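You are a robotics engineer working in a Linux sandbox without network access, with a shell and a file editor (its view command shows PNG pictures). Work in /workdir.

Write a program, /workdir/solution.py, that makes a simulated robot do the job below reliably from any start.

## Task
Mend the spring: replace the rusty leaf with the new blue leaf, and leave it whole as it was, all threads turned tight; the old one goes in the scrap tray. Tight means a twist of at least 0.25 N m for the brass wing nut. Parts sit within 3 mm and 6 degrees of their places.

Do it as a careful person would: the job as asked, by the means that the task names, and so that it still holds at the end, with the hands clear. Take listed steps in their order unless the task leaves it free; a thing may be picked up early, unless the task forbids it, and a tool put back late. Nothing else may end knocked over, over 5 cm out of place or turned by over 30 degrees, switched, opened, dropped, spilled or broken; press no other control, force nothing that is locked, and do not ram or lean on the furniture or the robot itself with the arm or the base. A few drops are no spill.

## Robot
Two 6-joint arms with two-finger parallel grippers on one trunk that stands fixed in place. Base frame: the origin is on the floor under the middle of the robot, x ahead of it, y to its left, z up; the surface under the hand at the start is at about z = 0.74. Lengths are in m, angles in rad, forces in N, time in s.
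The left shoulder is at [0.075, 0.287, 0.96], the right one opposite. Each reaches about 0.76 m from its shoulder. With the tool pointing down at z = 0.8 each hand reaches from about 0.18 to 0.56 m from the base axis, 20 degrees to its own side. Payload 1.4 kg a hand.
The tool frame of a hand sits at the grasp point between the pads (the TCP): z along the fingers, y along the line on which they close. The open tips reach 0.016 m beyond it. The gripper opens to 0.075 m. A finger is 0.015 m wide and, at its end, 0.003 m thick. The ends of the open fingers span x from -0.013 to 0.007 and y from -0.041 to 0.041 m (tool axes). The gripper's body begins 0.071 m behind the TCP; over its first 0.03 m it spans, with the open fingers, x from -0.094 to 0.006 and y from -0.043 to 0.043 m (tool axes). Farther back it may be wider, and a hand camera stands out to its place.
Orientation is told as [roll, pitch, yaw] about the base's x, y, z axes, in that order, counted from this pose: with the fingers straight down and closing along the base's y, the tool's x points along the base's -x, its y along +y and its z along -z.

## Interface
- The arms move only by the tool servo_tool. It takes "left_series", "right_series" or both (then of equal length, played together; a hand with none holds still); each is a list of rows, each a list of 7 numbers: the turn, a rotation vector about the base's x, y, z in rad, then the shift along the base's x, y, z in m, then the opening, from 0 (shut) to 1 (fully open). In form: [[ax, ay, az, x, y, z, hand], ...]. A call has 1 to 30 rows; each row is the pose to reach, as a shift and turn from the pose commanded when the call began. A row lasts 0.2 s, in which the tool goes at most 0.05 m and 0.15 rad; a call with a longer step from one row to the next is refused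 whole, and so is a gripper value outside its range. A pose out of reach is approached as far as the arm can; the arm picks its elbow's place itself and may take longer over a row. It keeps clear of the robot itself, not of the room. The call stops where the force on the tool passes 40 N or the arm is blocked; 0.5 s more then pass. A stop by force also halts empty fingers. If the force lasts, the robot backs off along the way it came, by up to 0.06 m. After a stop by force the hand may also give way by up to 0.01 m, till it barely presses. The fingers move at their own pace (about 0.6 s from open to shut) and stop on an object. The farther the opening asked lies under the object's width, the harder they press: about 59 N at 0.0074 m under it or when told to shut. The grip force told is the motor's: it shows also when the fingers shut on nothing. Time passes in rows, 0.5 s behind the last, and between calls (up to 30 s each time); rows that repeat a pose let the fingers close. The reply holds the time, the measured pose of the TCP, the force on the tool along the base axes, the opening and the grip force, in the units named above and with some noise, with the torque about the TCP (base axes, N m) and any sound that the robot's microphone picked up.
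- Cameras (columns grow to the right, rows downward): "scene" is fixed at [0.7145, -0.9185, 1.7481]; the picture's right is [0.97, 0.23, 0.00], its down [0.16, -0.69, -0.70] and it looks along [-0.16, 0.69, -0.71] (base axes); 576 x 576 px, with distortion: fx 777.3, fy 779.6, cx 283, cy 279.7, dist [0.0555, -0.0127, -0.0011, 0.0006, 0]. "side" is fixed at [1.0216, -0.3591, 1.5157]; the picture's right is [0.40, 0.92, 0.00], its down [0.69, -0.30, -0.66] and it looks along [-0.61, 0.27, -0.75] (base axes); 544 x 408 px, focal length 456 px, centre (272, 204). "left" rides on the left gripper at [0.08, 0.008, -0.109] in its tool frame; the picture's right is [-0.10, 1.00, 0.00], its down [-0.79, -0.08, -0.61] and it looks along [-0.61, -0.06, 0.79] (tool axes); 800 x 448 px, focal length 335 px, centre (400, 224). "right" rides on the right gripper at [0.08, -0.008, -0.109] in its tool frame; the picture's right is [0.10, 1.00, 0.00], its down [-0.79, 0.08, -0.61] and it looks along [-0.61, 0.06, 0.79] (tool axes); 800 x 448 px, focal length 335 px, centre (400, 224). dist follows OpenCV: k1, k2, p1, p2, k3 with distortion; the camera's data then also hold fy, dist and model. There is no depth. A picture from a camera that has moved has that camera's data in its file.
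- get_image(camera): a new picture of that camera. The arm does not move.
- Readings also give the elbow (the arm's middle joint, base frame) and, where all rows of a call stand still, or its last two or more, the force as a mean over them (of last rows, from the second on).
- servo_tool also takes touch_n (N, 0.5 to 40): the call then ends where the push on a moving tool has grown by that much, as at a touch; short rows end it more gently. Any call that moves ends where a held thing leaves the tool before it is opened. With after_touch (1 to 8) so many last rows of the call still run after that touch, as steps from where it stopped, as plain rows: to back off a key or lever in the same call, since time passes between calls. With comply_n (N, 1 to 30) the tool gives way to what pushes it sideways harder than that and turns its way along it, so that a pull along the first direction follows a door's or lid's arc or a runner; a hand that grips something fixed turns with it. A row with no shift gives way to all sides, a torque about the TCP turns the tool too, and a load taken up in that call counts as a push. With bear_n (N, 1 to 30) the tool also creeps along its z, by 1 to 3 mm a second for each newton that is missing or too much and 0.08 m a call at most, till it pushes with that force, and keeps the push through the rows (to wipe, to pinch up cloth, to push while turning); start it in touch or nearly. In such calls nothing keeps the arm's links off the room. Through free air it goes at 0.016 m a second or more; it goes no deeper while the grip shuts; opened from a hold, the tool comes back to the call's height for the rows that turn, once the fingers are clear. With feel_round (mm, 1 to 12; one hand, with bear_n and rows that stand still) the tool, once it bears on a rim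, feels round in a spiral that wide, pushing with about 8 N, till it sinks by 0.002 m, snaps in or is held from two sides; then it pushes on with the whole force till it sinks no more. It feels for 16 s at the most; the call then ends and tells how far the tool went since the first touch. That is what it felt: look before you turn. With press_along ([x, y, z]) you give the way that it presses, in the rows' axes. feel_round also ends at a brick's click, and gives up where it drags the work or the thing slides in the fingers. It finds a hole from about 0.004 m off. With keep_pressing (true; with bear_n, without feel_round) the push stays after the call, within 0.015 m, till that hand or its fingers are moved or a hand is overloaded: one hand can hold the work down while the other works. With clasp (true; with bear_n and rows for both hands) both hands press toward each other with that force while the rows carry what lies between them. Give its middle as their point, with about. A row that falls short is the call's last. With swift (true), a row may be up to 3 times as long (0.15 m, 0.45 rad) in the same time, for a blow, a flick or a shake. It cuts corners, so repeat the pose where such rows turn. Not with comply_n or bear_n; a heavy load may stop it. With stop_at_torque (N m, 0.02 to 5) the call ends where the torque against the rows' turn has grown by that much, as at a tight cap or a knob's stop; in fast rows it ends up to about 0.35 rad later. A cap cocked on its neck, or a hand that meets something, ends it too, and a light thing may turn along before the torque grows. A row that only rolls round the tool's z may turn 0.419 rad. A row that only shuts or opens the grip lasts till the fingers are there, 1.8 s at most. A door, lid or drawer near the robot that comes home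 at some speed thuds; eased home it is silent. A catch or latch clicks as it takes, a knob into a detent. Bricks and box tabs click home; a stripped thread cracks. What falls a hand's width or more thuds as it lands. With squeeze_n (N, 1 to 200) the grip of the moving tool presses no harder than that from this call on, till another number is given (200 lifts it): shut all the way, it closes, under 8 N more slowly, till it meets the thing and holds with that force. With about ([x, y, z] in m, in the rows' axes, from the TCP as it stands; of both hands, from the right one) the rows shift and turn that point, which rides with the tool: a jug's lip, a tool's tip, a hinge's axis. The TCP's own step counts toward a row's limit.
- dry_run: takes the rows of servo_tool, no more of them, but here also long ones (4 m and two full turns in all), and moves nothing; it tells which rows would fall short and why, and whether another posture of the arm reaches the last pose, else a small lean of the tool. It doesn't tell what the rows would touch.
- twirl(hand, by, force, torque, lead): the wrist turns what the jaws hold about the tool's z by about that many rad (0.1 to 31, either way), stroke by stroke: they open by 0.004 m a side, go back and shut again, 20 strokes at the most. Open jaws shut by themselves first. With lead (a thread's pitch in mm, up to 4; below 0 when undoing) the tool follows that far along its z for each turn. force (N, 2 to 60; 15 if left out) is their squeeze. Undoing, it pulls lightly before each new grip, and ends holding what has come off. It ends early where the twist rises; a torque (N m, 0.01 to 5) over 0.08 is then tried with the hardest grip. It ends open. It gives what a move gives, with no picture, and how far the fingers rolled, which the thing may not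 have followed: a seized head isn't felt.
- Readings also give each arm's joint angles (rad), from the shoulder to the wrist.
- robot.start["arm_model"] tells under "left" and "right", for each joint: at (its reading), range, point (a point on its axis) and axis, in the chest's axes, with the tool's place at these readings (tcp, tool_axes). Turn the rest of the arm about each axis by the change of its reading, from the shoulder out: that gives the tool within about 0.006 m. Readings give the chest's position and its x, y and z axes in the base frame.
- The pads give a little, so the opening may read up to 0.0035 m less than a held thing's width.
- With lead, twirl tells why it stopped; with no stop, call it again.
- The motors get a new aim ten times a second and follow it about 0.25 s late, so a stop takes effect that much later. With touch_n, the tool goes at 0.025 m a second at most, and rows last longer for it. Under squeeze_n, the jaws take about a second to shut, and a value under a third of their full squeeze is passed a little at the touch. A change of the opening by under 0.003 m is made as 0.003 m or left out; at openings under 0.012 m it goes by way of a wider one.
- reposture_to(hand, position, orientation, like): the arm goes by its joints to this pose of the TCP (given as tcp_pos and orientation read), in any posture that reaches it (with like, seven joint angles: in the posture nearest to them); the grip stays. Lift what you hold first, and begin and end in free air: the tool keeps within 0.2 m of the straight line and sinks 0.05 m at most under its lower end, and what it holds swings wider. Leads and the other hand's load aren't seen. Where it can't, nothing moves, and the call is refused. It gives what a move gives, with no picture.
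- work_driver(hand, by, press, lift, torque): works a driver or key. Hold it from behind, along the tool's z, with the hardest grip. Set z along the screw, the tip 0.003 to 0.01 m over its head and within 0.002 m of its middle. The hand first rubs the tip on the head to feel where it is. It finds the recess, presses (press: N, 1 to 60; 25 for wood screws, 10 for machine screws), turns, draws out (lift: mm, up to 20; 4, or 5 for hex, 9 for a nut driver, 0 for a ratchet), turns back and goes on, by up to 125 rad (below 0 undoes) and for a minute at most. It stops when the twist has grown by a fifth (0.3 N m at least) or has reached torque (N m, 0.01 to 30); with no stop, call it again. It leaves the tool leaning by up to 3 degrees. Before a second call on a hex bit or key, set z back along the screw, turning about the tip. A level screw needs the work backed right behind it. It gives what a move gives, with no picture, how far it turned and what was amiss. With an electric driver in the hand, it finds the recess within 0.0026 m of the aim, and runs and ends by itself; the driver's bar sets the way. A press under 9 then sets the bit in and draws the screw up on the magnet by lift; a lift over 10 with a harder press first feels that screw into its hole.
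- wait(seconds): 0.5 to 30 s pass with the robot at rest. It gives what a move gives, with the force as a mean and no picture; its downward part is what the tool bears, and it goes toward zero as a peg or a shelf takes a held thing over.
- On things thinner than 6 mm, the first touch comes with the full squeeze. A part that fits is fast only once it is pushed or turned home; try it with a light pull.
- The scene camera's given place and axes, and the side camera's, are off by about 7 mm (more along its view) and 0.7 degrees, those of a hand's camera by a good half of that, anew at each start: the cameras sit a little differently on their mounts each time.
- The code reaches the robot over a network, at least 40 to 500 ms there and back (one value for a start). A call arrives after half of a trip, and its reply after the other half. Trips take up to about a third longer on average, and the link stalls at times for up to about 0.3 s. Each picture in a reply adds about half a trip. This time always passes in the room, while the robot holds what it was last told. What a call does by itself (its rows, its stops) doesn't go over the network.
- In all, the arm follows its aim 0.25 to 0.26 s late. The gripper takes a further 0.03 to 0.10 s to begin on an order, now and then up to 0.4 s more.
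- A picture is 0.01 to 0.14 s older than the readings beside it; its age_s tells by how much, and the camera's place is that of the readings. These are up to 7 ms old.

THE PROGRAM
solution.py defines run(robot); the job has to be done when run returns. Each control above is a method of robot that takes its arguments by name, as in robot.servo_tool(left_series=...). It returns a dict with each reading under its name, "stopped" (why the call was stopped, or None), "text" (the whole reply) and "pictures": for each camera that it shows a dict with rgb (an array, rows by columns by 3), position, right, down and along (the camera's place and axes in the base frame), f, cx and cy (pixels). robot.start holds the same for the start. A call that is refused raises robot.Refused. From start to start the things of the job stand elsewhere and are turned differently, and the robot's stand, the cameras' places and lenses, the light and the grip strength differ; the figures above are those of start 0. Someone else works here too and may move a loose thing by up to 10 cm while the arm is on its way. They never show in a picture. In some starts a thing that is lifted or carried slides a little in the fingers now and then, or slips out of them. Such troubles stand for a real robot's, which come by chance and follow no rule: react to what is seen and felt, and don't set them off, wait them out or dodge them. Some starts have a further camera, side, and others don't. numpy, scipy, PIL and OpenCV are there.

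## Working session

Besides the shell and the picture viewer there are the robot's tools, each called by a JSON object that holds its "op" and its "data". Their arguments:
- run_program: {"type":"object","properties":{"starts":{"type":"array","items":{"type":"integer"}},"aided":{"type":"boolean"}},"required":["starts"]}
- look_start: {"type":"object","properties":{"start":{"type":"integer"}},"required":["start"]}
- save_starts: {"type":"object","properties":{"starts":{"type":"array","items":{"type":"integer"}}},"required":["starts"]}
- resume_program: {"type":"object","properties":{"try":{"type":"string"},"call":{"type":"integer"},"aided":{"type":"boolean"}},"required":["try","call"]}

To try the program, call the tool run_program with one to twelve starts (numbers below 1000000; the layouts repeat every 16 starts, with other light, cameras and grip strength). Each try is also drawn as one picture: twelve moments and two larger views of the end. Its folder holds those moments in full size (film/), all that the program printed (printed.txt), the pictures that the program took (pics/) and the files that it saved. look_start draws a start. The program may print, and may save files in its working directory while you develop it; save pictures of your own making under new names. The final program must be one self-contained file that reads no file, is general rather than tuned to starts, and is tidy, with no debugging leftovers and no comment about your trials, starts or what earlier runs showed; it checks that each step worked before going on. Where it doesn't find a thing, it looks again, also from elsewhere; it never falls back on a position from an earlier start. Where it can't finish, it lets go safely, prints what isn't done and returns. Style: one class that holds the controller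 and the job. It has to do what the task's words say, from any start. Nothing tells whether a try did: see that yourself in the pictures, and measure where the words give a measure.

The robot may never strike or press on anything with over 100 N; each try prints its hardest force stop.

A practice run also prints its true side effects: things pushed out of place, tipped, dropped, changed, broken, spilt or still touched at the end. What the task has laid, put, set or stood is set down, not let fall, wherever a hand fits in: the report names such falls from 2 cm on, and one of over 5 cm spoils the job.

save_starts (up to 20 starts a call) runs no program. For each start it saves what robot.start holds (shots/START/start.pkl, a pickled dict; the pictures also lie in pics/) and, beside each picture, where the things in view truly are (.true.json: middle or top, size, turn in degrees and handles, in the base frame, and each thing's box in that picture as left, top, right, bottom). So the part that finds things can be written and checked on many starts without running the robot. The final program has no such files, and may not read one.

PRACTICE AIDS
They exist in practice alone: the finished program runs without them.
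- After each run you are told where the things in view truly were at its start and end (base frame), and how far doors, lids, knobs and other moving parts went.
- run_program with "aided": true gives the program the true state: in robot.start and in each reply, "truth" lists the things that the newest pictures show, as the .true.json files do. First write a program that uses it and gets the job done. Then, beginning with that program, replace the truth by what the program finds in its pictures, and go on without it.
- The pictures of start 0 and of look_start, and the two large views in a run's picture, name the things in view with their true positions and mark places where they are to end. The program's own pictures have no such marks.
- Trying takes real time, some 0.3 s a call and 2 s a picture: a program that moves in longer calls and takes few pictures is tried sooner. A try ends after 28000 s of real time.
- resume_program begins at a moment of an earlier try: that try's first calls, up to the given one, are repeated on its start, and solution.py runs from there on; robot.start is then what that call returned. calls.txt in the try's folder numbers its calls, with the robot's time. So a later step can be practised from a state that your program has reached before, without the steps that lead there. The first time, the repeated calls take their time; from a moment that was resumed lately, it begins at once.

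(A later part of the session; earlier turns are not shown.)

```bash
cd /workdir; cat src/a_geo.py src/b_vis.py
```

```text
"""Mend a leaf spring: swap its rusty leaf for the blue one.

Lengths are in millimetres. Poses are 4 x 4 matrices in the frame of the spring's stand: x runs
along the spring, y from the pins' heads to their tips, z up from the table. The hand cameras
measure where the hands truly are by fitting a model of the spring to their pictures.
"""
from functools import partial, reduce
from itertools import product
from types import SimpleNamespace

import cv2
import numpy as np
from numpy.linalg import inv, norm
from scipy import ndimage
from scipy.spatial.transform import Rotation

HANDS = ("left", "right")
TABLE_HEIGHT = 740.0
FULL_OPENING = 75.0

# Materials, with the mean and spread of their colours (see material_maps). PLAIN is anything but wood.
WOOD, GREEN, DARK, STEEL, RED, BRASS, RUST, BLUE, PLAIN, FINGER = range(10)
COLOURS = np.array([
    [(0.00, 0.01, -0.06), (0.035, 0.05, 0.22)],
    [(-0.22, 0.09, -0.72), (0.06, 0.05, 0.29)],
    [(-0.02, 0.19, -0.86), (0.045, 0.045, 0.28)],
    [(-0.12, 0.25, -0.20), (0.06, 0.06, 0.33)],
    [(0.87, 0.12, -0.67), (0.17, 0.09, 0.39)],
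    [(0.19, -0.65, -0.85), (0.09, 0.22, 0.50)],
    [(0.37, -0.18, -0.58), (0.07, 0.07, 0.26)],
    [(-0.38, 0.62, -0.47), (0.09, 0.09, 0.28)]], np.float32)

CLIP_X = 108.0
BOLT_TOP = 106.0
LEAF_THICKNESS = 8.0
LEAF_HALF_WIDTH = 17.3
PIN_HOLE_Z = 84.5
PIN_MOUTH_Y = -91.0
PIN_HOME_Y = -41.2
TRAY_FLOOR = 4.0
NUT_HUB = (0.0, 0.0, 4.0)
NUT_PITCH = 1.5
NUT_TIGHT = 0.6
NUT_RIGHTS_ITSELF = 36.0
DRAG_LIFT = 7.0
DRAG_PLAY = 10.0
AIMS = np.array([(0, 0), (0, 0), (0, 0), (1, 0), (-1, 0), (0, 1), (0, -1), (0, 0)]) * 1.3
DOWN, INWARD = np.array([(0, 0, -1.0), (0, 1.0, 0)])


# ---------------------------------------------------------------- poses

def frame(rotation=np.eye(3), position=(0, 0, 0)):
    pose = np.eye(4)
    pose[:3, :3], pose[:3, 3] = rotation, position
    return pose


def rotation(vector):
    return cv2.Rodrigues(np.array(vector, float))[0]


def rotation_vector(matrix):
    return Rotation.from_matrix(matrix).as_rotvec()


def shift(x=0.0, y=0.0, z=0.0):
    return frame(position=(x, y, z))


def turn(axis, degrees):
    return frame(rotation(np.eye(3)["xyz".index(axis)] * np.radians(degrees)))


def carry(pose, points):
    return points @ pose[:3, :3].T + pose[:3, 3]


def nudge(pose, step):
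    """The pose shifted by step[:3] and turned about its own origin by step[3:]."""
    return frame(rotation(step[3:]) @ pose[:3, :3], pose[:3, 3] + step[:3])


def gap(start, goal):
    """The step that nudges start into goal."""
    return np.r_[goal[:3, 3] - start[:3, 3], rotation_vector(goal[:3, :3] @ start[:3, :3].T)]


def near(pose, other, millimetres, degrees):
    step = gap(pose, other)
    return norm(step[:3]) < millimetres and norm(step[3:]) < np.radians(degrees)


def heading(pose):
    return np.degrees(np.arctan2(pose[1, 0], pose[0, 0]))


def level(x, y, z, yaw):
    """Level poses, one for each element of the arguments."""
    x, y, z, yaw = (np.ravel(each) for each in np.broadcast_arrays(x, y, z, np.radians(yaw)))
    poses = np.tile(np.eye(4), (len(x), 1, 1))
    poses[:, :3, :3], poses[:, :3, 3] = Rotation.from_rotvec(np.outer(yaw, (0, 0, 1))).as_matrix(), np.c_[x, y, z]
    return poses


def spread(millimetres, degrees):
    """Covariance of a step, from the standard deviations of its shift and its turn."""
    return np.diag(np.r_[np.ones(3) * millimetres, np.ones(3) * np.radians(degrees)] ** 2)


def grip(position, yaw, lean):
    """A tool pose. At yaw 0 the jaws close along y and a lean points the fingers toward +x."""
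    return shift(*position) @ turn("z", yaw) @ turn("y", 180 - lean)


def turned_spread(covariance, pose):
    """The covariance of a step, told in the axes of this pose."""
    axes = np.kron(np.eye(2), pose[:3, :3])
    return axes.T @ covariance @ axes


def pinch(point, yaw, lean, tilt=0.0):
    """The grip that has the lowest corner of the fingertips level with the point, and their middle over it."""
    tips = grip((0, 0, 4.1 * abs(np.sin(np.radians(lean)))), 0, lean) @ shift(-2.4, 0, -15.6)
    return shift(*point) @ turn("z", yaw) @ turn("x", tilt) @ tips


# ---------------------------------------------------------------- shapes

def prism(outline, low, high, axis=2):
    return np.array([np.insert(np.array(outline, float), axis, end, 1) for end in (low, high)])


def box(x0, x1, y0, y1, z0, z1):
    return prism([(x0, y0), (x1, y0), (x1, y1), (x0, y1)], z0, z1)


def rod(radius, low, high, axis=2, sides=12):
    angles = (np.arange(sides) + 0.5) * 2 * np.pi / sides
    return prism(radius * np.c_[np.cos(angles), np.sin(angles)], low, high, axis)


def solid(pieces):
    """Corners, face planes and edges of a body made of convex (material, two rings) pieces."""
    corners, normals, offsets, materials, first, edges = [], [], [], [], [], []
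    for material, rings in pieces:
        count, corner, face = rings.shape[1], len(corners), len(normals)
        middle = rings.mean((0, 1))
        sides = [rings[[0, 0, 1, 1], [i, (i + 1) % count, (i + 1) % count, i]] for i in range(count)]
        for polygon in [*rings, *sides]:
            spokes = polygon - polygon.mean(0)
            normal = np.cross(spokes, np.roll(spokes, -1, 0)).sum(0)
            normal *= np.sign(normal @ (polygon.mean(0) - middle)) / norm(normal)
            normals.append(normal)
            offsets.append(normal @ polygon.mean(0))
            materials.append(material)
        for i in range(count):
            j = (i + 1) % count
            edges += [(corner + i, corner + j, face, face + 2 + i),
                      (corner + count + i, corner + count + j, face + 1, face + 2 + i),
                      (corner + j, corner + count + j, face + 2 + i, face + 2 + j)]
        first.append(face)
        corners += list(rings.reshape(-1, 3))
    points = [np.linspace(corners[i], corners[j], int(norm(corners[j] - corners[i]) / 12) + 2) for i, j, _, _ in edges]
    return SimpleNamespace(
        hulls=[rings.reshape(-1, 3) for _, rings in pieces], points=np.unique(np.vstack(points).round(), axis=0),
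        corners=np.array(corners), normals=np.array(normals), offsets=np.array(offsets),
        materials=np.array(materials), first=np.array(first), edges=np.array(edges),
        piece=np.searchsorted(first, np.arange(len(normals)), "right") - 1)


def leaf_pieces(half_length, material, top=0.0, tip_width=11.1):
    """An arched leaf, with the middle of its upper face at the height top."""
    stations = np.r_[np.linspace(23.5, half_length - 14, int(half_length / 32) + 1), half_length]
    rings = []
    for x in np.r_[-stations[::-1], stations]:
        width = tip_width if abs(x) == half_length else LEAF_HALF_WIDTH
        run = abs(x) - 23.5
        z = top - run ** 2 / 1070 + 2.65 * (run / 200) ** 3
        rings.append([(x, -width, z), (x, width, z),
                      (x, width, z - LEAF_THICKNESS), (x, -width, z - LEAF_THICKNESS)])
    return [(material, np.array(rings[i:i + 2])) for i in range(len(rings) - 1)]


def leaf_solid(half_length, material):
    """A loose leaf: its flat middle is cut into wedges round the bolt hole."""
    pieces, hole = leaf_pieces(half_length, material), rod(5.7, 0, 1)[0, :, :2]
    rim = np.clip(8 * hole, (-23.5, -LEAF_HALF_WIDTH), (23.5, LEAF_HALF_WIDTH))
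    del pieces[len(pieces) // 2]
    return solid(pieces + [(material, prism([hole[i - 1], rim[i - 1], rim[i], hole[i]], -LEAF_THICKNESS, 0))
                           for i in range(len(hole))])


def stand_solid():
    """The base plate with the bolt, the clips and the two leaves that stay on it."""
    pieces = [(GREEN, box(-255, 255, -40, 40, 0, 4)), (GREEN, box(-21.8, 21.8, -14.2, 14.2, 4, 60)),
              (STEEL, rod(4.1, 68, BOLT_TOP))]
    for x in (1, -1):
        pieces.append((STEEL, rod(5.6, -25.9, 25.9, 1) + [222.6 * x, 0, 20.5]))
        for y in (1, -1):
            flare = [(18.3, 88.8), (21.1, 88.8), (23.6, 97), (20.8, 97)]
            pieces += [(material, rings * [x, y, 1]) for material, rings in (
                (STEEL, rod(6.5, 4, 11.2, sides=6) + [170, 29.2, 0]),
                (GREEN, box(210, 235.2, 20.1, 25.7, 4, 31.5)),
                (STEEL, box(CLIP_X - 11, CLIP_X + 11, 18.3, 21.1, 48.6, 88.8)),
                (STEEL, prism(flare, CLIP_X - 11, CLIP_X + 11, 0)))]
    return solid(pieces + leaf_pieces(224.4, DARK, 68, LEAF_HALF_WIDTH) + leaf_pieces(165, DARK, 76))


def pin_solid():
    """A pin along y, with the outer end of its head at the origin."""
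    point = np.array([rod(2.7, 66, 70, 1)[0], rod(1.5, 66, 70, 1)[1]])
    return solid([(RED, box(-6.8, 6.8, 0, 20, -6.8, 6.8)), (STEEL, rod(2.7, 20, 66, 1)), (STEEL, point)])


def nut_solid():
    wing = prism([(11.3, 4.3), (23.9, 9.6), (23.9, 23.5), (21.4, 24.8), (15, 24.8), (8.7, 12.8)], -2.3, 2.3, 1)
    return solid([(BRASS, rod(10.4, 0, 12.4, sides=20)), (BRASS, wing), (BRASS, wing * [-1, 1, 1])])


def tipped_nut(tilt, roll=0.0):
    """The pose in which the nut touches the table when its axis is tilted so far."""
    pose = turn("x", tilt) @ turn("z", roll)
    return shift(z=-carry(pose, nut_solid().corners)[:, 2].min()) @ pose


def tray_solid():
    walls = [box(152, 155, -50, 50, 0, 25), box(-155, 155, 47, 50, 0, 25)]
    return solid([(STEEL, box(-152, 152, -47, 47, 0, 4))] + [(PLAIN, wall * [k, k, 1]) for wall in walls for k in (1, -1)])


def trunk_solid():
    """The slab that carries the arms, and the arms' feet, in the base frame."""
    return solid([(PLAIN, box(-80, 163, -428, 428, 798, 860))]
                 + [(PLAIN, rod(48, 860, 1000, sides=8) + [60, y, 0]) for y in (300, -300)])


def hand_points(hand, opening):
    """Points on the outside of a whole hand, with its camera and wrist, in the tool frame."""
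    finger = np.array([box(-1.7, 6.5, 0, 3.5, 15.6, 0)[0], box(-75, 6.5, 0, 27, -62, 0)[0]]) + [0, opening / 2, 0]
    camera = box(70, 102, -6, 22, -135, -100) * [1, 1 if hand == "left" else -1, 1]
    return solid([(FINGER, rings) for rings in (
        finger, finger * [1, -1, 1], camera, box(0, 70, -5, 5, -128, -118), box(-76, -12, -32, 32, -230, -101),
        box(-94, 6, -43, 43, -101, -70), box(-94, 6, -14, 14, -71, -70))]).points


def gripper_solid(hand, opening):
    """The fingers and their rail in the tool frame."""
    mirror = 1 if hand == "left" else -1
    levels = (15.6, 2, -6.5, -35, -50.6, -61.7)
    backs = (-1.7, -12.9, -21.5, -46.5, -64.1, -74.9)
    insides = (0, -0.4, 0.2, 1.8, 3.4, 4.2)
    pieces = [box(-80, -1.8, -38.1, 38.1, -100, -70.2),
              (box(-60, 5.2, -35.3, 24.7, -70.1, -63.2) + [0, opening / 2, 0]) * [1, mirror, 1]]
    for side, ridge, bevel, outsides in ((-1, 0.4, 0.5, (3.5, 6.1, 6.7, 18.1, 25, 26.6)),
                                         (1, -0.8, 3.0, (3.2, 5.8, 8.6, 20.4, 26.7, 26.9))):
        rings = [[(6.5, inside, z), (6.5, outside - (0.5 if z > 0 else bevel), z),
                  (6.0 if z > 0 else ridge, outside, z), (back, inside + 0.2, z), (back, inside, z)]
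                 for z, back, inside, outside in zip(levels, backs, insides, outsides)]
        rings = (np.array(rings) + [0, opening / 2, 0]) * [1, side * mirror, 1]
        pieces += [rings[i:i + 2] for i in range(len(rings) - 1)]
    return solid([(FINGER, rings) for rings in pieces])


# ---------------------------------------------------------------- pictures

def material_maps(rgb):
    """For each material, how likely each pixel shows it; colours count from that of the table."""
    logs = np.log(cv2.GaussianBlur(rgb.astype(np.float32), (0, 0), 0.8) + 8)
    colour = np.dstack([logs[..., 0] - logs[..., 1], logs[..., 2] - logs[..., 1], logs.mean(2)])
    few = colour[::4, ::4].reshape(-1, 3)
    wood = few[((few > (0.02, -0.36, 4.5)) & (few < (0.26, -0.13, 6))).all(1)]
    colour -= np.median(wood, 0) if len(wood) > 300 else np.float32([0.12, -0.24, 4.85])
    odds = np.array([(1 + (((colour - mean) / sigma) ** 2).sum(2) / 6) ** -4.5 / sigma.prod()
                     for mean, sigma in COLOURS])
    odds /= odds.sum(0) + 0.5
    return np.vstack([odds, 1 - odds[:1]])


def read_picture(picture):
    """A picture free of distortion, with its lens and the camera's pose in the base frame."""
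    rgb, focal = picture["rgb"], np.array([picture["f"], picture.get("fy", picture["f"])])
    centre = np.array([picture["cx"], picture["cy"]]) - 0.5
    if "dist" in picture:
        matrix = np.array([[focal[0], 0, centre[0]], [0, focal[1], centre[1]], [0, 0, 1]])
        rgb = cv2.undistort(np.ascontiguousarray(rgb), matrix, np.array(picture["dist"], float))
    axes = Rotation.from_matrix(np.array([picture[key] for key in ("right", "down", "along")]).T)
    return SimpleNamespace(
        rgb=rgb, focal=focal, centre=centre, size=np.array(rgb.shape[1::-1]), maps=material_maps(rgb),
        shade=np.sqrt(rgb.astype(np.float32) + 4) * 16,
        told=frame(axes.as_matrix(), np.array(picture["position"]) * 1000))


def project(view, points):
    return points[..., :2] / np.maximum(points[..., 2:], 1) * view.focal + view.centre


def rays_through(view, pixels):
    return np.c_[(pixels - view.centre) / view.focal, np.ones(len(pixels))]


def pick(image, pixels, outside=0.0):
    return cv2.remap(image, pixels.astype(np.float32), None, cv2.INTER_LINEAR, borderValue=outside)


def cast(bodies, rays):
    """What each ray from the camera meets first among the bodies {name: (solid, pose)}."""
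    hit = SimpleNamespace(depth=np.full(len(rays), np.inf), body=np.full(len(rays), "", object),
                          material=np.full(len(rays), WOOD), normal=np.zeros((len(rays), 3)))
    for name, (shape, pose) in bodies.items():
        corners = carry(pose, shape.corners)
        flat = corners[:, :2] / np.maximum(corners[:, 2:], 1e-3)
        near = np.flatnonzero(((rays[:, :2] >= flat.min(0)) & (rays[:, :2] <= flat.max(0))).all(1))
        if not len(near):
            continue
        normals = shape.normals @ pose[:3, :3].T
        slopes = (rays[near] @ normals.T).astype(np.float32)
        slopes[np.abs(slopes) < 1e-9] = 1e-9
        depths = (shape.offsets + normals @ pose[:3, 3]).astype(np.float32) / slopes
        entries = np.where(slopes < 0, depths, -1e9)
        enter = np.maximum.reduceat(entries, shape.first, 1)
        leave = np.minimum.reduceat(np.where(slopes > 0, depths, 1e9), shape.first, 1)
        enter = np.where((enter < leave) & (enter > 0), enter, np.inf)
        closer = enter.min(1) < hit.depth[near]
        near, enter, entries = near[closer], enter[closer], entries[closer]
        face = np.where(shape.piece == enter.argmin(1)[:, None], entries, -2e9).argmax(1)
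        hit.depth[near], hit.body[near] = enter.min(1), name
        hit.material[near], hit.normal[near] = shape.materials[face], normals[face]
    return hit


def outline(view, bodies, names, spacing=4.0):
    """Points on the edges of the named bodies that show in the picture, and the way across them."""
    starts, ends = [], []
    for shape, pose in (bodies[name] for name in names):
        front = shape.normals @ inv(pose)[:3, 3] > shape.offsets
        i, j, left, right = shape.edges.T
        sharp = (shape.normals[left] * shape.normals[right]).sum(1) < 0.75
        corners = carry(pose, shape.corners)
        shown = (front[left] != front[right]) | (front[left] & sharp)
        shown &= (corners[i, 2] > 5) & (corners[j, 2] > 5)
        starts.append(corners[i[shown]])
        ends.append(corners[j[shown]])
    starts, ends = np.vstack(starts), np.vstack(ends)
    along = project(view, ends) - project(view, starts)
    counts = np.minimum(np.round(norm(along, axis=1) / spacing), 300).astype(int)
    edge = np.repeat(np.arange(len(counts)), counts)
    share = (np.arange(len(edge)) - np.repeat(np.cumsum(counts) - counts, counts) + 0.5) / counts[edge]
    points = starts[edge] + (ends - starts)[edge] * share[:, None]
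    pixels = project(view, points)
    across = along[edge] @ [[0, 1], [-1, 0]] / norm(along[edge], axis=1)[:, None]
    keep = ((pixels > 5) & (pixels < view.size - 6)).all(1)
    keep[keep] = cast(bodies, rays_through(view, pixels[keep])).depth > points[keep, 2] - 0.7
    points, pixels, across = points[keep], pixels[keep], across[keep]
    a, b, far_a, far_b = (cast(bodies, rays_through(view, pixels + step * across)) for step in (-1.3, 1.3, -3.5, 3.5))
    crease = (a.material != WOOD) & ((a.normal * b.normal).sum(1) < 0.75)
    crease &= (far_a.material == a.material) & (far_b.material == a.material)
    keep = np.where(a.material == b.material, crease, True)
    if "gripper" in names:
        keep &= a.material != b.material
    else:
        keep &= ~np.any([(side.material == FINGER) & (side.depth < points[:, 2] + 3) for side in (far_a, far_b)], 0)
    across[b.depth < a.depth] *= -1
    return points[keep], across[keep]


def find_edges(view, pixels, across, reach):
    """How far across each point the picture's nearest clear edge lies, and how strong it is."""
    steps = np.arange(-reach - 1, reach + 1.01, 0.5)
    line = pixels[:, None] + steps[:, None] * across[:, None]
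    along = (across @ [[0, 1], [-1, 0]])[:, None]
    shades = sum(pick(view.shade, np.clip(line + side * along, 0, view.size - 1)) for side in (-1, 0, 1)) / 3
    slope, steps = norm(shades[:, 4:] - shades[:, :-4], axis=2), steps[2:-2]
    peaks = (slope[:, 1:-1] >= slope[:, :-2]) & (slope[:, 1:-1] > slope[:, 2:])
    merit = peaks * np.sqrt(slope[:, 1:-1]) * np.exp(-0.5 * (steps[1:-1] / (0.7 * reach)) ** 2)
    best, rows = merit.argmax(1) + 1, np.arange(len(pixels))
    before, peak, after = (slope[rows, best + k] for k in (-1, 0, 1))
    offsets = steps[best] + 0.25 * (before - after) / np.minimum(before - 2 * peak + after, -1e-6)
    found = merit.max(1) > 0
    return offsets * found, peak * found


def probes(view, bodies, names):
    """Points beside the named bodies' edges, by (material, whether it should show there)."""
    points, across = outline(view, bodies, names, 3.0)
    pixels = project(view, points)
    own = cast(bodies, rays_through(view, pixels - 1.3 * across)).material
    rays = rays_through(view, np.vstack([pixels + step * across for step in (-6, -2.5, 2.5, 6)]))
    hit, depth = cast(bodies, rays), np.tile(points[:, 2], 4)
    inside = np.isin(hit.body, names)
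    material = np.where(inside, hit.material, np.tile(own, 4))
    usable = (inside | ((hit.depth > depth) & (hit.material != material))) & ~np.isin(material, (WOOD, FINGER))
    points = rays * np.where(inside, hit.depth, depth)[:, None]
    groups = {}
    for key in sorted(set(zip(material[usable], inside[usable]))):
        members = points[usable & (material == key[0]) & (inside == key[1])]
        groups[key] = members[np.linspace(0, len(members) - 1, min(len(members), 50)).astype(int)]
    return groups


def cover(view, bodies):
    """The pixels behind which the bodies lie."""
    mask = np.zeros(view.size[::-1], np.uint8)
    for shape, pose in bodies:
        for corners in shape.hulls:
            corners = carry(pose, corners)
            points = np.linspace(corners[:, None], corners, 2 if corners[:, 2].min() > 20 else 30).reshape(-1, 3)
            if (points[:, 2] > 20).any():
                cv2.fillConvexPoly(mask, cv2.convexHull(project(view, points[points[:, 2] > 20]).astype(np.int32)), 1)
    return cv2.dilate(mask, np.ones((5, 5))) > 0


def search(view, groups, anchor, covariance, hidden):
    """The step of the anchor frame that best lays the probes on their materials, and their score."""
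    random = np.random.default_rng(0)
    local = {key: carry(inv(anchor), points).astype(np.float32) for key, points in groups.items()}
    total = sum(map(len, local.values()))

    def places(steps, points):
        axes = (anchor[:3, :3] @ Rotation.from_rotvec(steps[:, 3:]).as_matrix()).astype(np.float32)
        return project(view, points @ axes.transpose(0, 2, 1) + carry(anchor, steps[:, :3])[:, None].astype(np.float32))

    mean, cloud = np.zeros(6), covariance
    scatter = places(random.multivariate_normal(mean, cloud, 50), np.vstack(list(local.values()))).std(0).mean()
    maps = {material: np.where(hidden, 0.3, view.maps[material]).astype(np.float32) for material, _ in local}
    for blur in (blur for blur in (9, 6, 4, 3, 2, 1.5, 1, 0.7) if blur <= max(1, scatter)):
        steps = random.multivariate_normal(mean, cloud, 3000 if cloud is covariance else 800)
        blurred = {material: cv2.GaussianBlur(image, (0, 0), blur) for material, image in maps.items()}
        scores = 0
        for (material, inside), points in local.items():
            shown = pick(blurred[material], places(steps, points), 0.3)
            scores = scores + (shown if inside else 1 - shown).sum(1) / total
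        best = np.argsort(0.001 * ((steps @ inv(covariance)) * steps).sum(1) - scores)[:40]
        mean, cloud = steps[best[:15]].mean(0), 1.3 * np.cov(steps[best].T) + 1e-4 * covariance
    return mean, scores[best[0]]


def fit(view, bodies, names, anchor, covariance, riders=()):
    """Fit the named bodies to the picture by moving the anchor frame, which the riders follow too.

    All poses are in the camera's frame; the covariance is that of a step in the anchor's own axes.
    """
    result = SimpleNamespace(step=np.zeros(6), score=0.0, agreement=0.0, points=np.zeros((0, 3)))

    def moved():
        motion = anchor @ nudge(np.eye(4), result.step) @ inv(anchor)
        return {name: (shape, motion @ pose if name in (*names, *riders) else pose)
                for name, (shape, pose) in bodies.items()}

    if len(outline(view, bodies, names)[0]) < 15:
        return result
    hidden = cover(view, [bodies[name] for name in bodies if name == "gripper" and name not in names])
    groups = probes(view, bodies, names)
    for (_, inside), points in groups.items():
        if inside:
            for pixel in project(view, points).astype(int):
                cv2.circle(hidden.view(np.uint8), tuple(map(int, pixel)), 6, 0, -1)
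    if groups:
        result.step, result.score = search(view, groups, anchor, covariance, hidden)
    for reach in (4, 3, 2, 2):
        points, across = outline(view, moved(), names, 4.0 if "stand" in names else 2.5)
        if len(points) < 15:
            result.agreement = 0.0
            return result
        offsets, strengths = find_edges(view, project(view, points), across, reach)
        pull = view.focal[0] / points[:, 2:] * np.c_[across, -(across * points[:, :2]).sum(1) / points[:, 2]]
        arms = points - carry(anchor, result.step[:3])
        slopes = np.c_[pull @ anchor[:3, :3], np.cross(arms, pull) @ anchor[:3, :3]]
        misfit = offsets
        for _ in range(4):
            weights = np.clip(strengths / 25, 0, 1) ** 2 / (1 + (misfit / (0.25 * reach)) ** 2)
            weights *= 4 * min(1.0, 100 / max(weights.sum(), 1))
            # Blur moves all edges a little inward or outward, which must not be taken for distance.
            shares = weights / (weights.sum() + 5)
            centred = slopes - shares @ slopes
            result.information = centred.T @ (slopes * weights[:, None])
            change = np.linalg.solve(result.information + inv(covariance),
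                                     centred.T @ (weights * offsets) - inv(covariance) @ result.step)
            misfit = offsets - shares @ offsets - centred @ change
        result.step = gap(np.eye(4), nudge(nudge(np.eye(4), result.step), change))
        result.points, result.bias = points, shares @ (offsets - slopes @ change)
        result.agreement = np.mean((np.abs(misfit) < 0.8) & (strengths > 10))
    return result


def plan_view(view, image, middle, half_size, cell, height, outside=0.0):
    """The image as it lies on a level plane, on a square grid of cells round the middle."""
    steps = np.arange(-half_size, half_size + cell / 2, cell)
    x, y = np.meshgrid(middle[0] + steps, middle[1] + steps)
    points = carry(inv(view.pose), np.dstack([x, y, x * 0 + height]))
    steep = view.pose[2, 3] - height > 0.35 * norm(points, axis=2)
    return np.where(steep & (points[..., 2] > 1), pick(image, project(view, points), outside), np.float32(outside))


def spot(view, bodies, middle, radius, covers=(), others=(), barred=lambda x, y: 0):
    """Where on the table the bodies match the picture best: their level pose and its score.

    Both the covers, which hide the table, and the other bodies, which account for their own colours,
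    are given in the camera's frame. barred tells which places don't count.
    """
    hidden = cover(view, covers)
    size = max(norm(carry(pose, shape.corners)[:, :2], axis=1).max() for shape, pose in bodies.values())
    cell = np.clip(size / 40, 1.5, 4.0)
    count, margin = int(size / cell) + 5, int(radius / cell)
    steps = np.arange(-count, count + 1) * cell
    x, y = np.meshgrid(steps, steps)
    above = shift(z=5000) @ turn("x", 180)
    hit = cast({name: (shape, inv(above) @ pose) for name, (shape, pose) in bodies.items()},
               np.c_[x.ravel() / 5000, -y.ravel() / 5000, np.ones(x.size)])
    layers = []
    for material in set(hit.material) - {WOOD, PLAIN}:
        inside = (hit.material == material).reshape(x.shape).astype(np.uint8)
        if inside.sum() * cell ** 2 < 150:
            continue
        ring = cv2.dilate(inside, np.ones((7, 7))) - inside
        explained = cover(view, [(shape, pose) for shape, pose in others if material in shape.materials])
        image = np.where(hidden, 0.1, view.maps[material] * ~explained - 0.4 * view.maps[WOOD]).astype(np.float32)
        height = 5000 - np.median(hit.depth[hit.material == material])
        layers.append((np.float32(inside / inside.sum() - 0.6 * ring / ring.sum()),
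                       plan_view(view, image, middle, (count + margin) * cell, cell, height, 0.1)))
    right, down = np.meshgrid(*[np.arange(-margin, margin + 1) * cell] * 2)
    handicap = 0.05 * np.hypot(right, down) / radius + barred(middle[0] + right, middle[1] + down)
    best = (-np.inf, None)
    for yaw in range(0, 360, 4):
        spin = cv2.getRotationMatrix2D((count, count), -yaw, 1)
        scores = sum(cv2.matchTemplate(plane, cv2.warpAffine(pattern, spin, x.shape), cv2.TM_CCORR)
                     for pattern, plane in layers) / len(layers) - handicap
        row, column = np.unravel_index(scores.argmax(), scores.shape)
        if scores[row, column] > best[0]:
            place = shift(middle[0] + right[row, column], middle[1] + down[row, column])
            best = (scores[row, column], place @ turn("z", yaw))
    return best[1], best[0]
```

```bash
cd /workdir; cat src/c_kin.py; sed -n 1,300p src/d_ctl.py
```

```text
# ---------------------------------------------------------------- arms

JOINT_FRICTION = np.array([3.3, 11, 6, 5.5, 6, 5]) * 1e-3   # rad by which a joint trails its command
JOINT_STIFFNESS = np.array([80, 80, 80, 20, 10, 10]) * 1e3   # N mm per rad


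def reading_pose(reply, hand):
    axes = Rotation.from_euler("xyz", reply[hand + "_orientation"]).as_matrix() @ np.diag([-1, 1, -1])
    return frame(axes, np.array(reply[hand + "_tcp_pos"]) * 1000)


def read_arm(start, hand):
    """An arm's joints in the base frame, and what the controller keeps about it."""
    model = {key: np.array(value) for key, value in start["arm_model"][hand].items()}
    real = norm(model["axis"], axis=1) > 0.5
    chest = frame(Rotation.from_matrix(np.array(start["chest axes"]).T).as_matrix(),
                  np.array(start["chest position"]) * 1000)
    axes = model["axis"][real] @ chest[:3, :3].T
    return SimpleNamespace(
        real=real, zero=model["at"][real], limits=model["range"][real].T,
        points=carry(chest, model["point"][real] * 1000), axes=axes / norm(axes, axis=1)[:, None],
        tool=chest @ frame(Rotation.from_matrix(model["tool_axes"].T).as_matrix(), model["tcp"] * 1000),
        joints=model["at"][real], command=model["at"][real], lead=np.zeros(6), sag=np.zeros(6),
        aim=model["at"][real], travel=0.0, load=0.0, opening=FULL_OPENING, let_go=FULL_OPENING, held=None, grasped=None, parked=False)


def forward(arm, joints):
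    """The tool's pose as the motors tell it, and its Jacobian."""
    pose, points, axes = np.eye(4), [], []
    for point, axis, angle in zip(arm.points, arm.axes, joints - arm.zero):
        points.append(carry(pose, point))
        axes.append(pose[:3, :3] @ axis)
        swing = rotation(axis * angle)
        pose = pose @ frame(swing, point - swing @ point)
    pose, points, axes = pose @ arm.tool, np.array(points), np.array(axes)
    return pose, np.vstack([np.cross(axes, pose[:3, 3] - points).T, axes.T])


def inverse(arm, goal, joints):
    """The joint angles that come nearest to the goal, and by how much they miss it."""
    weights = np.array([1, 1, 1, 300, 300, 300])
    for _ in range(40):
        pose, jacobian = forward(arm, joints)
        error, jacobian = weights * gap(pose, goal), weights[:, None] * jacobian
        step = np.linalg.solve(jacobian.T @ jacobian + 40 * np.eye(6), jacobian.T @ error)
        moved = np.clip(joints + step * 0.3 / max(0.3, np.abs(step).max()), *arm.limits)
        if np.abs(moved - joints).max() < 2e-5:
            break
        joints = moved
    return joints, norm(error)


def in_short_steps(arm, commands):
    """The commands after the first, with more between those that lie too far apart for one row."""
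    poses, filled = [forward(arm, joints)[0] for joints in commands], []
    for i in range(1, len(commands)):
        step = gap(poses[i - 1], poses[i])
        pieces = int(max(norm(step[:3]) / 44, norm(step[3:]) / 0.14)) + 1
        filled += list(np.linspace(commands[i - 1], commands[i], pieces + 1)[1:])
    return filled


def friction_lead(lead, change):
    """By how much the commands must lead the joints after this change; a reversal first takes up the slack."""
    sense, way = np.sign(change), np.abs(change)
    lead = lead + sense * np.maximum(0.8 * JOINT_FRICTION - sense * lead, 0) * (1 - np.exp(-way / 0.0015))
    return lead + (sense * JOINT_FRICTION - lead) * (1 - np.exp(-way / 0.03))


def strain(arm, poses, daring=0.0):
    """How near each tool pose in the base frame is to the arm's limits; infinite within a margin that daring uses up."""
    wrist = poses[:, :3, :3] @ (-44, 0, -166) + poses[:, :3, 3] - (*arm.points[0, :2], arm.points[1, 2])
    outward = wrist * (1, 1, 0) / norm(wrist[:, :2], axis=1)[:, None]
    sideways = np.cross((0, 0, 1), outward)
    hinge = np.cross(sideways, poses[:, :3, 2])
    hinge /= norm(hinge, axis=1)[:, None]
    pointing = np.cross(hinge, sideways)
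    span = wrist - 74 * pointing - 20 * outward
    length = norm(span, axis=1)
    forearm = np.arcsin(span[:, 2] / length) - np.arccos(np.clip((length - 6200 / length) / 504, -1, 1))
    bend = np.degrees(forearm - np.arctan2(pointing[:, 2], (pointing * outward).sum(1)))
    roll = np.degrees(np.arccos(np.clip((hinge * poses[:, :3, 0]).sum(1), -1, 1)))
    cost = (np.maximum(length - 400, 0) / 60) ** 2 + (np.maximum(roll - 90, 0) / 15) ** 2
    able = (170 < length) & (length < 503 + 8 * daring) & (roll < 111 + 4 * daring) & (bend < 98 + 2 * daring)
    return np.where(able, cost, np.inf)


def error_basis(pose, jacobian):
    """How a step of the stand, of each joint and of the tool on its wrist moves the tool."""
    stand = np.eye(6)
    stand[:3, 3:] = np.cross(np.eye(3), pose[:3, 3]).T
    return np.hstack([stand, jacobian, np.kron(np.eye(2), pose[:3, :3])])


def error_variances(node, others):
    """How much of each term of error_basis a posture shares with the others."""
    same_arm = np.array([other.hand == node.hand for other in others])[:, None]
    same_load = np.array([other.load == node.load for other in others])[:, None]
    apart = norm(np.array([other.joints for other in others]) - node.joints, axis=1)[:, None]
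    since = np.abs(np.array([other.travel for other in others]) - node.travel)[:, None]
    near, recent = np.exp(-0.5 * (apart / 0.8) ** 2), np.exp(-since / 1.0)
    joints = np.radians([1.5, 1, 1, 2, 2, 2]) ** 2 + np.radians([0.2, 0.3, 0.3, 0.5, 0.5, 0.5]) ** 2 * near
    joints = joints + np.radians([0.02, 0.15, 0.15, 0.2, 0.1, 0.1]) ** 2 * same_load
    tool = np.diag(spread(2.5, 0.7)) + np.diag(spread(1.5, 0.3)) * near + np.diag(spread(0.4, 0.15)) * recent
    stand = np.tile(np.diag(spread((25, 25, 8), (0.5, 0.5, 3))), (len(others), 1))
    return np.hstack([stand, joints * same_arm, tool * same_arm])


# ---------------------------------------------------------------- room

CELL = 4.0
AXES = (*[np.arange(-520, 521, CELL, np.float32)] * 2, np.arange(0, 300, CELL, np.float32))
AMPLE = 24.0
TRUNK = trunk_solid()


def stamp(field, shape, pose):
    """Enter a body in a field, which holds each cell's distance from the nearest thing."""
    normals = shape.normals @ pose[:3, :3].T
    planes = np.c_[normals, shape.offsets + normals @ pose[:3, 3]].astype(np.float32)
    for piece, corners in enumerate(shape.hulls):
        corners = carry(pose, corners)
        spans = tuple(slice(*np.searchsorted(axis, (along.min() - AMPLE, along.max() + AMPLE)))
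                      for axis, along in zip(AXES, corners.T))
        x, y, z = np.ix_(*(axis[span] for axis, span in zip(AXES, spans)))
        distance = reduce(np.maximum, (a * x + b * y + (c * z - d) for a, b, c, d in planes[shape.piece == piece]))
        field[spans] = np.minimum(field[spans], distance)


def overhead(field):
    """The field for things that come down or go up: each cell counts what lies above it too."""
    return np.minimum.accumulate(field[..., ::-1], 2)[..., ::-1].copy()


def clearance(field, poses, points):
    """For each pose, the least value that the field has at the points carried by it."""
    least = [np.zeros(0)]
    for first in range(0, len(poses), 2000):
        some = poses[first:first + 2000]
        places = some[:, :3, :3] @ points.T + some[:, :3, 3:] - [[axis[0]] for axis in AXES]
        least.append(ndimage.map_coordinates(field, places.transpose(1, 0, 2) / CELL, order=1, mode="nearest").min(1))
    return np.concatenate(least)


def crowding(room, least, enough):
    return np.where(room > least, 6 * (np.maximum(enough - room, 0) / (enough - least)) ** 2, np.inf)


def flood(start, costs):
    """The cheapest sum of costs from the start to each cell of a grid, by steps between neighbours."""
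    while True:
        sums = np.minimum(start, ndimage.minimum_filter(start, 3, mode="nearest") + costs)
        if (sums == start).all():
            return sums
        start = sums


def trace_back(sums, cell):
    """The cells on the cheapest way from the start of a flood to this cell."""
    way, padded = [np.array(cell)], np.pad(sums, 1, constant_values=np.inf)
    while sums[tuple(way[0])] > 0:
        around = padded[tuple(slice(i, i + 3) for i in way[0])]
        way.insert(0, way[0] + np.unravel_index(around.argmin(), around.shape) - 1)
    return np.array(way)



# ---------------------------------------------------------------- the things of the job

def loose_part(shape, home, lies, fitted=True, weight=0.0, **fitting):
    """A thing of the job. Its pose counts from the tool while it is held, and is None while unknown.

    On the spring, freedom tells which steps it can make from its home, play how far from there to look
    for it, and way_out how it comes off. Each way in which it lies on the table, the usual one first, has
    its rest pose, grips with their costs for carrying it, and handles for dragging it.
    """
    return SimpleNamespace(shape=shape, home=home, lies=lies, fitted=fitted, pose=home if fitted else None, spot=None,
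                           last_seen=(0, -120), weight=weight, fitters=HANDS, **lies[0], **fitting)


def leaf_part(half_length, material, top, rest_height, fitted=True):
    lie = dict(rest=shift(z=rest_height), width=35.0, opening=53.0,
               grips=[(lean / 25, pinch((0, 0, -5.7), yaw, lean))
                      for yaw in (0, 180) for lean in (0, 10, 18, 25, 31, 36, 40)],
               handles=[((x, 0), yaw) for x in (0, -35, 35, -65, 65, -100, 100) for yaw in (0, 180)
                        if abs(x) < half_length - 15])
    return loose_part(leaf_solid(half_length, material), shift(z=top), [lie], fitted, 0.043 * half_length,
                      way_out=shift(z=35), freedom=(0, 0, 0, 0, 0, 1),
                      play=[spread((0.7, 0.7, 1), (0.7, 0.7, 3)), spread((1, 1, 10), (3, 3, 8))])


def pin_part(x):
    lie = dict(rest=shift(z=7), width=13.0, opening=31.0, handles=[((0, 9), 90), ((0, 9), -90)],
               grips=[(abs(lean - 30) / 10, pinch((0, 6, -4.5), 90, lean)) for lean in (25, 30, 35, 40)])
    return loose_part(pin_solid(), shift(x, PIN_HOME_Y, 82.5) @ turn("x", 1.8), [lie],
                      way_out=shift(y=-65), freedom=(0, 1, 0, 0, 0, 0),
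                      play=[spread((0.5, 2, 0.4), (0.7, 3, 1)), spread((1, 25, 1), 3)])


def nut_part():
    """The nut is held by its hub while it is upright, and by the tips of its wings while it is tipped over."""
    lies = [dict(rest=np.eye(4), width=20.0, opening=62.0, grips=[],
                 handles=[((0, 0), yaw) for yaw in (-20, 0, 20, 160, 180, 200)])]
    for rest in (tipped_nut(123), tipped_nut(90, 20), tipped_nut(90, -20)):
        wing = carry(rest, np.array([0, 0, 15]))[1]
        lies.append(dict(rest=rest, width=48.0, opening=66.0, handles=[((0, wing), 90), ((0, wing), -90)],
                         grips=[(0.0, inv(rest) @ pinch((0, wing + lean / 14, 2), 90 * side, lean * side))
                                for side in (1, -1) for lean in (-30, -15, 0, 15, 30, 37, 43)]))
    return loose_part(nut_solid(), shift(z=92), lies, way_out=shift(z=30), freedom=(0, 0, 1, 0, 0, 1),
                      play=[spread((0.3, 0.3, 1.5), (0.5, 0.5, 10)), spread((0.5, 0.5, 4), (1, 1, 50))])


def require(condition, trouble):
    if not condition:
        raise RuntimeError(trouble)


class SpringMender:
    """Steers the arms by what the cameras see, and does the job with them."""

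    def __init__(self, robot):
        self.robot = robot
        self.arms = {hand: read_arm(robot.start, hand) for hand in HANDS}
        self.base = np.eye(4)
        self.sightings = []
        self.daring = 0.0
        self.votes = np.zeros((2, len(AXES[0]), len(AXES[1])))
        self.take_readings(robot.start)
        self.parts = {
            "stand": loose_part(stand_solid(), np.eye(4), [dict(rest=np.eye(4))]),
            "rusty leaf": leaf_part(130, RUST, 84, 17.4),
            "short leaf": leaf_part(85, DARK, 92, 11.2),
            "blue leaf": leaf_part(130, BLUE, 84, 17.4, fitted=False),
            "nut": nut_part(),
            "left pin": pin_part(-CLIP_X),
            "right pin": pin_part(CLIP_X),
            "tray": loose_part(tray_solid(), None, [dict(rest=np.eye(4))], fitted=False)}

    # ------------------------------------------------------------ where the hands are

    def take_readings(self, reply):
        self.reply = reply
        for hand, arm in self.arms.items():
            arm.width = reply[hand + "_grip_width"] * 1000
            self.set_joints(hand, reading_pose(reply, hand), np.array(reply[hand + "_joint angles"])[arm.real])

    def set_joints(self, hand, reading, near):
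        arm = self.arms[hand]
        joints = inverse(arm, reading, near)[0]
        arm.travel += norm(joints - arm.joints)
        arm.joints = joints

    def node(self, hand, joints):
        """A posture of an arm, with the tool's pose as the motors tell it."""
        arm = self.arms[hand]
        pose, jacobian = forward(arm, joints)
        pose = self.base @ pose
        return SimpleNamespace(hand=hand, joints=joints, load=arm.load, pose=pose,
                               travel=arm.travel + norm(joints - arm.joints),
                               basis=error_basis(pose, np.kron(np.eye(2), self.base[:3, :3]) @ jacobian))

    def shared_error(self, node, others):
        bases = np.array([other.basis for other in others])
        return np.einsum("af,nf,nbf->anb", node.basis, error_variances(node, others), bases).reshape(6, -1)

    def learn(self, node, true_pose, covariance):
        """Add a sighting to the Gaussian process that tells how far the motors' readings are off."""
        node.error, node.noise = gap(node.pose, true_pose), covariance + spread(0.1, 0.03)
        self.sightings = self.sightings[:10] + self.sightings[10:][-110:] + [node]
        gram = np.vstack([self.shared_error(each, self.sightings) for each in self.sightings])
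        for i, each in enumerate(self.sightings):
            gram[6 * i:6 * i + 6, 6 * i:6 * i + 6] += each.noise
        self.precision = inv(gram)
        weights = self.precision @ np.concatenate([each.error for each in self.sightings])
        self.terms = np.array([w @ each.basis for w, each in zip(weights.reshape(-1, 6), self.sightings)])

    def error_terms(self, node):
        if not self.sightings:
            return np.zeros(node.basis.shape[1])
        return (error_variances(node, self.sightings) * self.terms).sum(0)

    def doubt(self, node):
        covariance = self.shared_error(node, [node])
        if self.sightings:
            shared = self.shared_error(node, self.sightings)
            covariance = covariance - shared @ self.precision @ shared.T
        return (covariance + covariance.T) / 2

    def robot_frame(self):
        """Where the robot's base stands, by all sightings so far."""
        return nudge(np.eye(4), self.error_terms(self.node("left", self.arms["left"].joints))[:6]) @ self.base

    def tool(self, hand, joints=None):
        """The true pose of the tool, now or at other joint angles."""
        node = self.node(hand, self.arms[hand].joints if joints is None else joints)
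        return nudge(node.pose, node.basis @ self.error_terms(node))

    def joints_for(self, hand, goal, joints):
        """The joint angles, near the given ones, that truly bring the tool to the goal."""
        for _ in range(4):
            before, node = joints, self.node(hand, joints)
            reading = inv(self.base) @ nudge(goal, -node.basis @ self.error_terms(node))
            joints = inverse(self.arms[hand], reading, joints)[0]
            if np.abs(joints - before).max() < 0.004:
                break
        return joints

    # ------------------------------------------------------------ moving

    def play(self, hand, commands, **options):
        """Send the arm through these joint angles. Tells why it stopped, if it did."""
        arm = self.arms[hand]
        while commands:
            commands, start = in_short_steps(arm, [arm.command, *commands]), forward(arm, arm.command)[0]
            steps = [gap(start, forward(arm, joints)[0]) for joints in commands[:30]]
            rows = [[*step[3:].tolist(), *(step[:3] / 1000).tolist(), arm.opening / FULL_OPENING] for step in steps]
            self.take_readings(self.robot.servo_tool(**{hand + "_series": rows}, **options))
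            if self.reply["stopped"]:
                arm.command, arm.lead = arm.joints, -arm.sag
                return self.reply["stopped"]
            arm.command = arm.joints + commands[-1] - arm.aim if self.fell_short() else commands[len(rows) - 1]
            commands = commands[30:]
        return None

    def fell_short(self):
        return "out of reach" in self.reply["text"]

    def drive(self, hand, *goals, stride=30.0, push=(0, 0, 0), **options):
        """Go through the goals in straight lines, leading each joint by its friction, its sag and the force on it."""
        arm = self.arms[hand]
        arm.parked, force = False, np.add(push, (0, 0, arm.load)) @ self.base[:3, :3]
        pose, joints, commands = self.tool(hand), arm.joints, []
        for goal in goals:
            way = gap(pose, goal)
            count = max(int(max(norm(way[:3]) / stride, norm(way[3:]) / 0.13)) + 1, 3 // len(goals))
            for share in np.arange(1, count + 1) / count:
                arm.aim = self.joints_for(hand, nudge(pose, way * share), joints)
                arm.lead, joints = friction_lead(arm.lead, arm.aim - joints), arm.aim
                command = arm.aim + arm.lead + arm.sag + force @ forward(arm, joints)[1][:3] / JOINT_STIFFNESS
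                commands.append(np.clip(command, *arm.limits))
            pose = goal
        return self.play(hand, commands + commands[-1:], **options)

    def press(self, hand, *goals, stride=4.0, push=(0, 0, 0)):
        """Drive toward a pose that something may keep the hand from, and push on that with a force."""
        stop = self.drive(hand, *goals, stride=stride, push=push)
        require(not stop, stop)

    def take_up(self, hand):
        """Add to the joints' lead what they fell short by in the last move."""
        arm = self.arms[hand]
        short = np.clip(arm.aim - arm.joints, -0.03, 0.03) * (not self.fell_short())
        arm.sag, arm.lead = arm.sag + 0.2 * short, arm.lead + 0.7 * short

    def move(self, hand, *goals, tolerance=12.0, stride=30.0):
        """Drive through free air, then correct the last pose till it is within the tolerance."""
        arm = self.arms[hand]
        sag, misses = arm.sag, []
        while len(misses) < 10:
            self.press(hand, *(goals[-1:] if misses else goals), stride=stride)
            off = gap(self.tool(hand), goals[-1])
            misses.append(norm(off[:3]))
            force = norm(np.add(self.reply[hand + "_force"], (0, 0, arm.load)))
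            if force > 6 and len(misses) > 2 and min(misses[-3:]) > 4:
                arm.sag, arm.lead = sag, arm.lead + arm.sag - sag
                break
            self.take_up(hand)
            if norm(off[:3] / tolerance) < 1 and norm(off[3:]) < 0.015 + 0.004 * np.max(tolerance):
                return
        require(misses[-1] < 15, f"something is in the {hand} hand's way")

    def set_opening(self, hand, opening):
        arm = self.arms[hand]
        arm.opening = float(opening)
        self.play(hand, [arm.command])

    def route(self, hand, goal):
        """Tool poses on the way to the goal, in an arc over the work and round what stands higher."""
        arm, start, robot = self.arms[hand], self.tool(hand), self.robot_frame()
        way = gap(start, goal)
        count = int(max(norm(way[:2]) / 22, norm(way[3:]) / 0.11)) + 2
        direct = np.array([self.tool(hand, joints) for joints in
                           np.linspace(arm.joints, self.joints_for(hand, goal, arm.zero), count)])
        direct[:, 2, 3], share = np.linspace((start[2, 3], 0), (goal[2, 3], 1), count).T
        points, field = hand_points(hand, max(arm.opening, arm.width)), overhead(self.obstacles(arm.held))
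        if arm.held:
            points = np.vstack([points, carry(self.parts[arm.held].pose, self.parts[arm.held].shape.points)])
        routes = []
        for bulge, angle in [(0, 0), *product((35, 70, 110), np.arange(8) * np.pi / 4)]:
            route = direct.copy()
            route[:, :2, 3] += np.outer(np.minimum(2 - np.abs(4 * share - 2), 1), (np.cos(angle), np.sin(angle))) * bulge
            heights, low = route[:, 2, 3], np.ones(count, bool)
            enough = np.minimum(clearance(field, level(0, 0, np.maximum(180 - heights, 0), 0) @ route, points) - 1, 18)
            while low.any():
                low[low] = clearance(field, route[low], points) < enough[low]
                heights[low] += 6
            arch = np.minimum(np.maximum.accumulate(heights), np.maximum.accumulate(heights[::-1])[::-1])
            heights[:] = np.maximum(heights, np.minimum(ndimage.maximum_filter1d(arch, 5), 185))
            for _ in range(12):
                beyond = np.isinf(strain(arm, inv(robot) @ route))
                inward = carry(robot, arm.points[0])[:2] - route[beyond, :2, 3]
                route[beyond, :2, 3] += 3 * inward / norm(inward, axis=1)[:, None]
            crowded = (np.maximum(18 - clearance(field, route, points), 0) ** 2).sum()
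            routes.append((crowded + bulge / 2 + 100 * beyond.sum(), route))
            if crowded < 15:
                break
        return min(routes, key=lambda each: each[0])[1]

    def travel(self, hand, goal, tolerance=12.0):
        self.move(hand, *self.route(hand, goal), goal, tolerance=tolerance)

    def park(self, *hands):
        for hand in hands:
            if not self.arms[hand].parked:
                self.travel(hand, self.robot_frame() @ grip((275, 365 if hand == "left" else -365, 1000), 0, 3), 25.0)
                self.arms[hand].parked = True

    # ------------------------------------------------------------ seeing

    def place_of(self, name):
        for hand, arm in self.arms.items():
            if arm.held == name:
                return self.tool(hand) @ self.parts[name].pose
        return self.parts[name].pose

    def bodies(self, view):
        """All that is known to stand before the camera, in its frame."""
        bodies = {name: (part.shape, inv(view.pose) @ self.place_of(name))
                  for name, part in self.parts.items() if part.pose is not None}
        bodies["trunk"] = (TRUNK, inv(view.pose) @ self.robot_frame())
        if view.camera in HANDS:
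            arm = self.arms[view.camera]
            bodies["gripper"] = (gripper_solid(view.camera, arm.width), inv(arm.mount))
        return bodies

    def picture(self, camera):
        return self.robot.get_image(camera=camera)["pictures"][camera]

    def calibrate_mount(self, hand, picture):
        """Find how the camera sits on its hand from the outline of the open fingers."""
        arm, view = self.arms[hand], read_picture(picture)
        arm.told_mount = inv(forward(arm, arm.joints)[0]) @ view.told
        shape = gripper_solid(hand, arm.width)
        view.size = view.size - (0, 18)
        points, across = outline(view, {"gripper": (shape, inv(arm.told_mount))}, ["gripper"], 3.0)
        bright = np.maximum(np.clip((view.shade.mean(2) - 135) / 25, 0, 1), 1 - view.maps[DARK] * 3).clip(0, 1)
        best = np.zeros(3)
        for span, blur in ((12, 5), (3, 2), (1, 1)):
            grid = np.stack(np.meshgrid(*[np.linspace(-span, span, 13)] * 3), -1).reshape(-1, 3)
            offsets = best + grid * (0.8, 0.8, 1.5)
            image, pixels = cv2.GaussianBlur(bright, (0, 0), blur), project(view, points + offsets[:, None])
            contrast = pick(image, pixels + 1.5 * blur * across) - pick(image, pixels - 1.5 * blur * across)
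            best = offsets[contrast.mean(1).argmax()]
        anchor = shift(*best)
        result = fit(view, {"gripper": (shape, anchor @ inv(arm.told_mount))}, ["gripper"], anchor, spread(3, 0.45))
        arm.mount = arm.told_mount @ inv(anchor @ nudge(np.eye(4), result.step))
        return result.agreement > 0.4

    def find_stand(self, pictures):
        """Set the frame of the stand from the picture that shows the whole spring best."""
        whole = {name: (part.shape, part.pose) for name, part in self.parts.items() if part.fitted}
        found = []
        for camera, picture in pictures.items():
            view = read_picture(picture)
```

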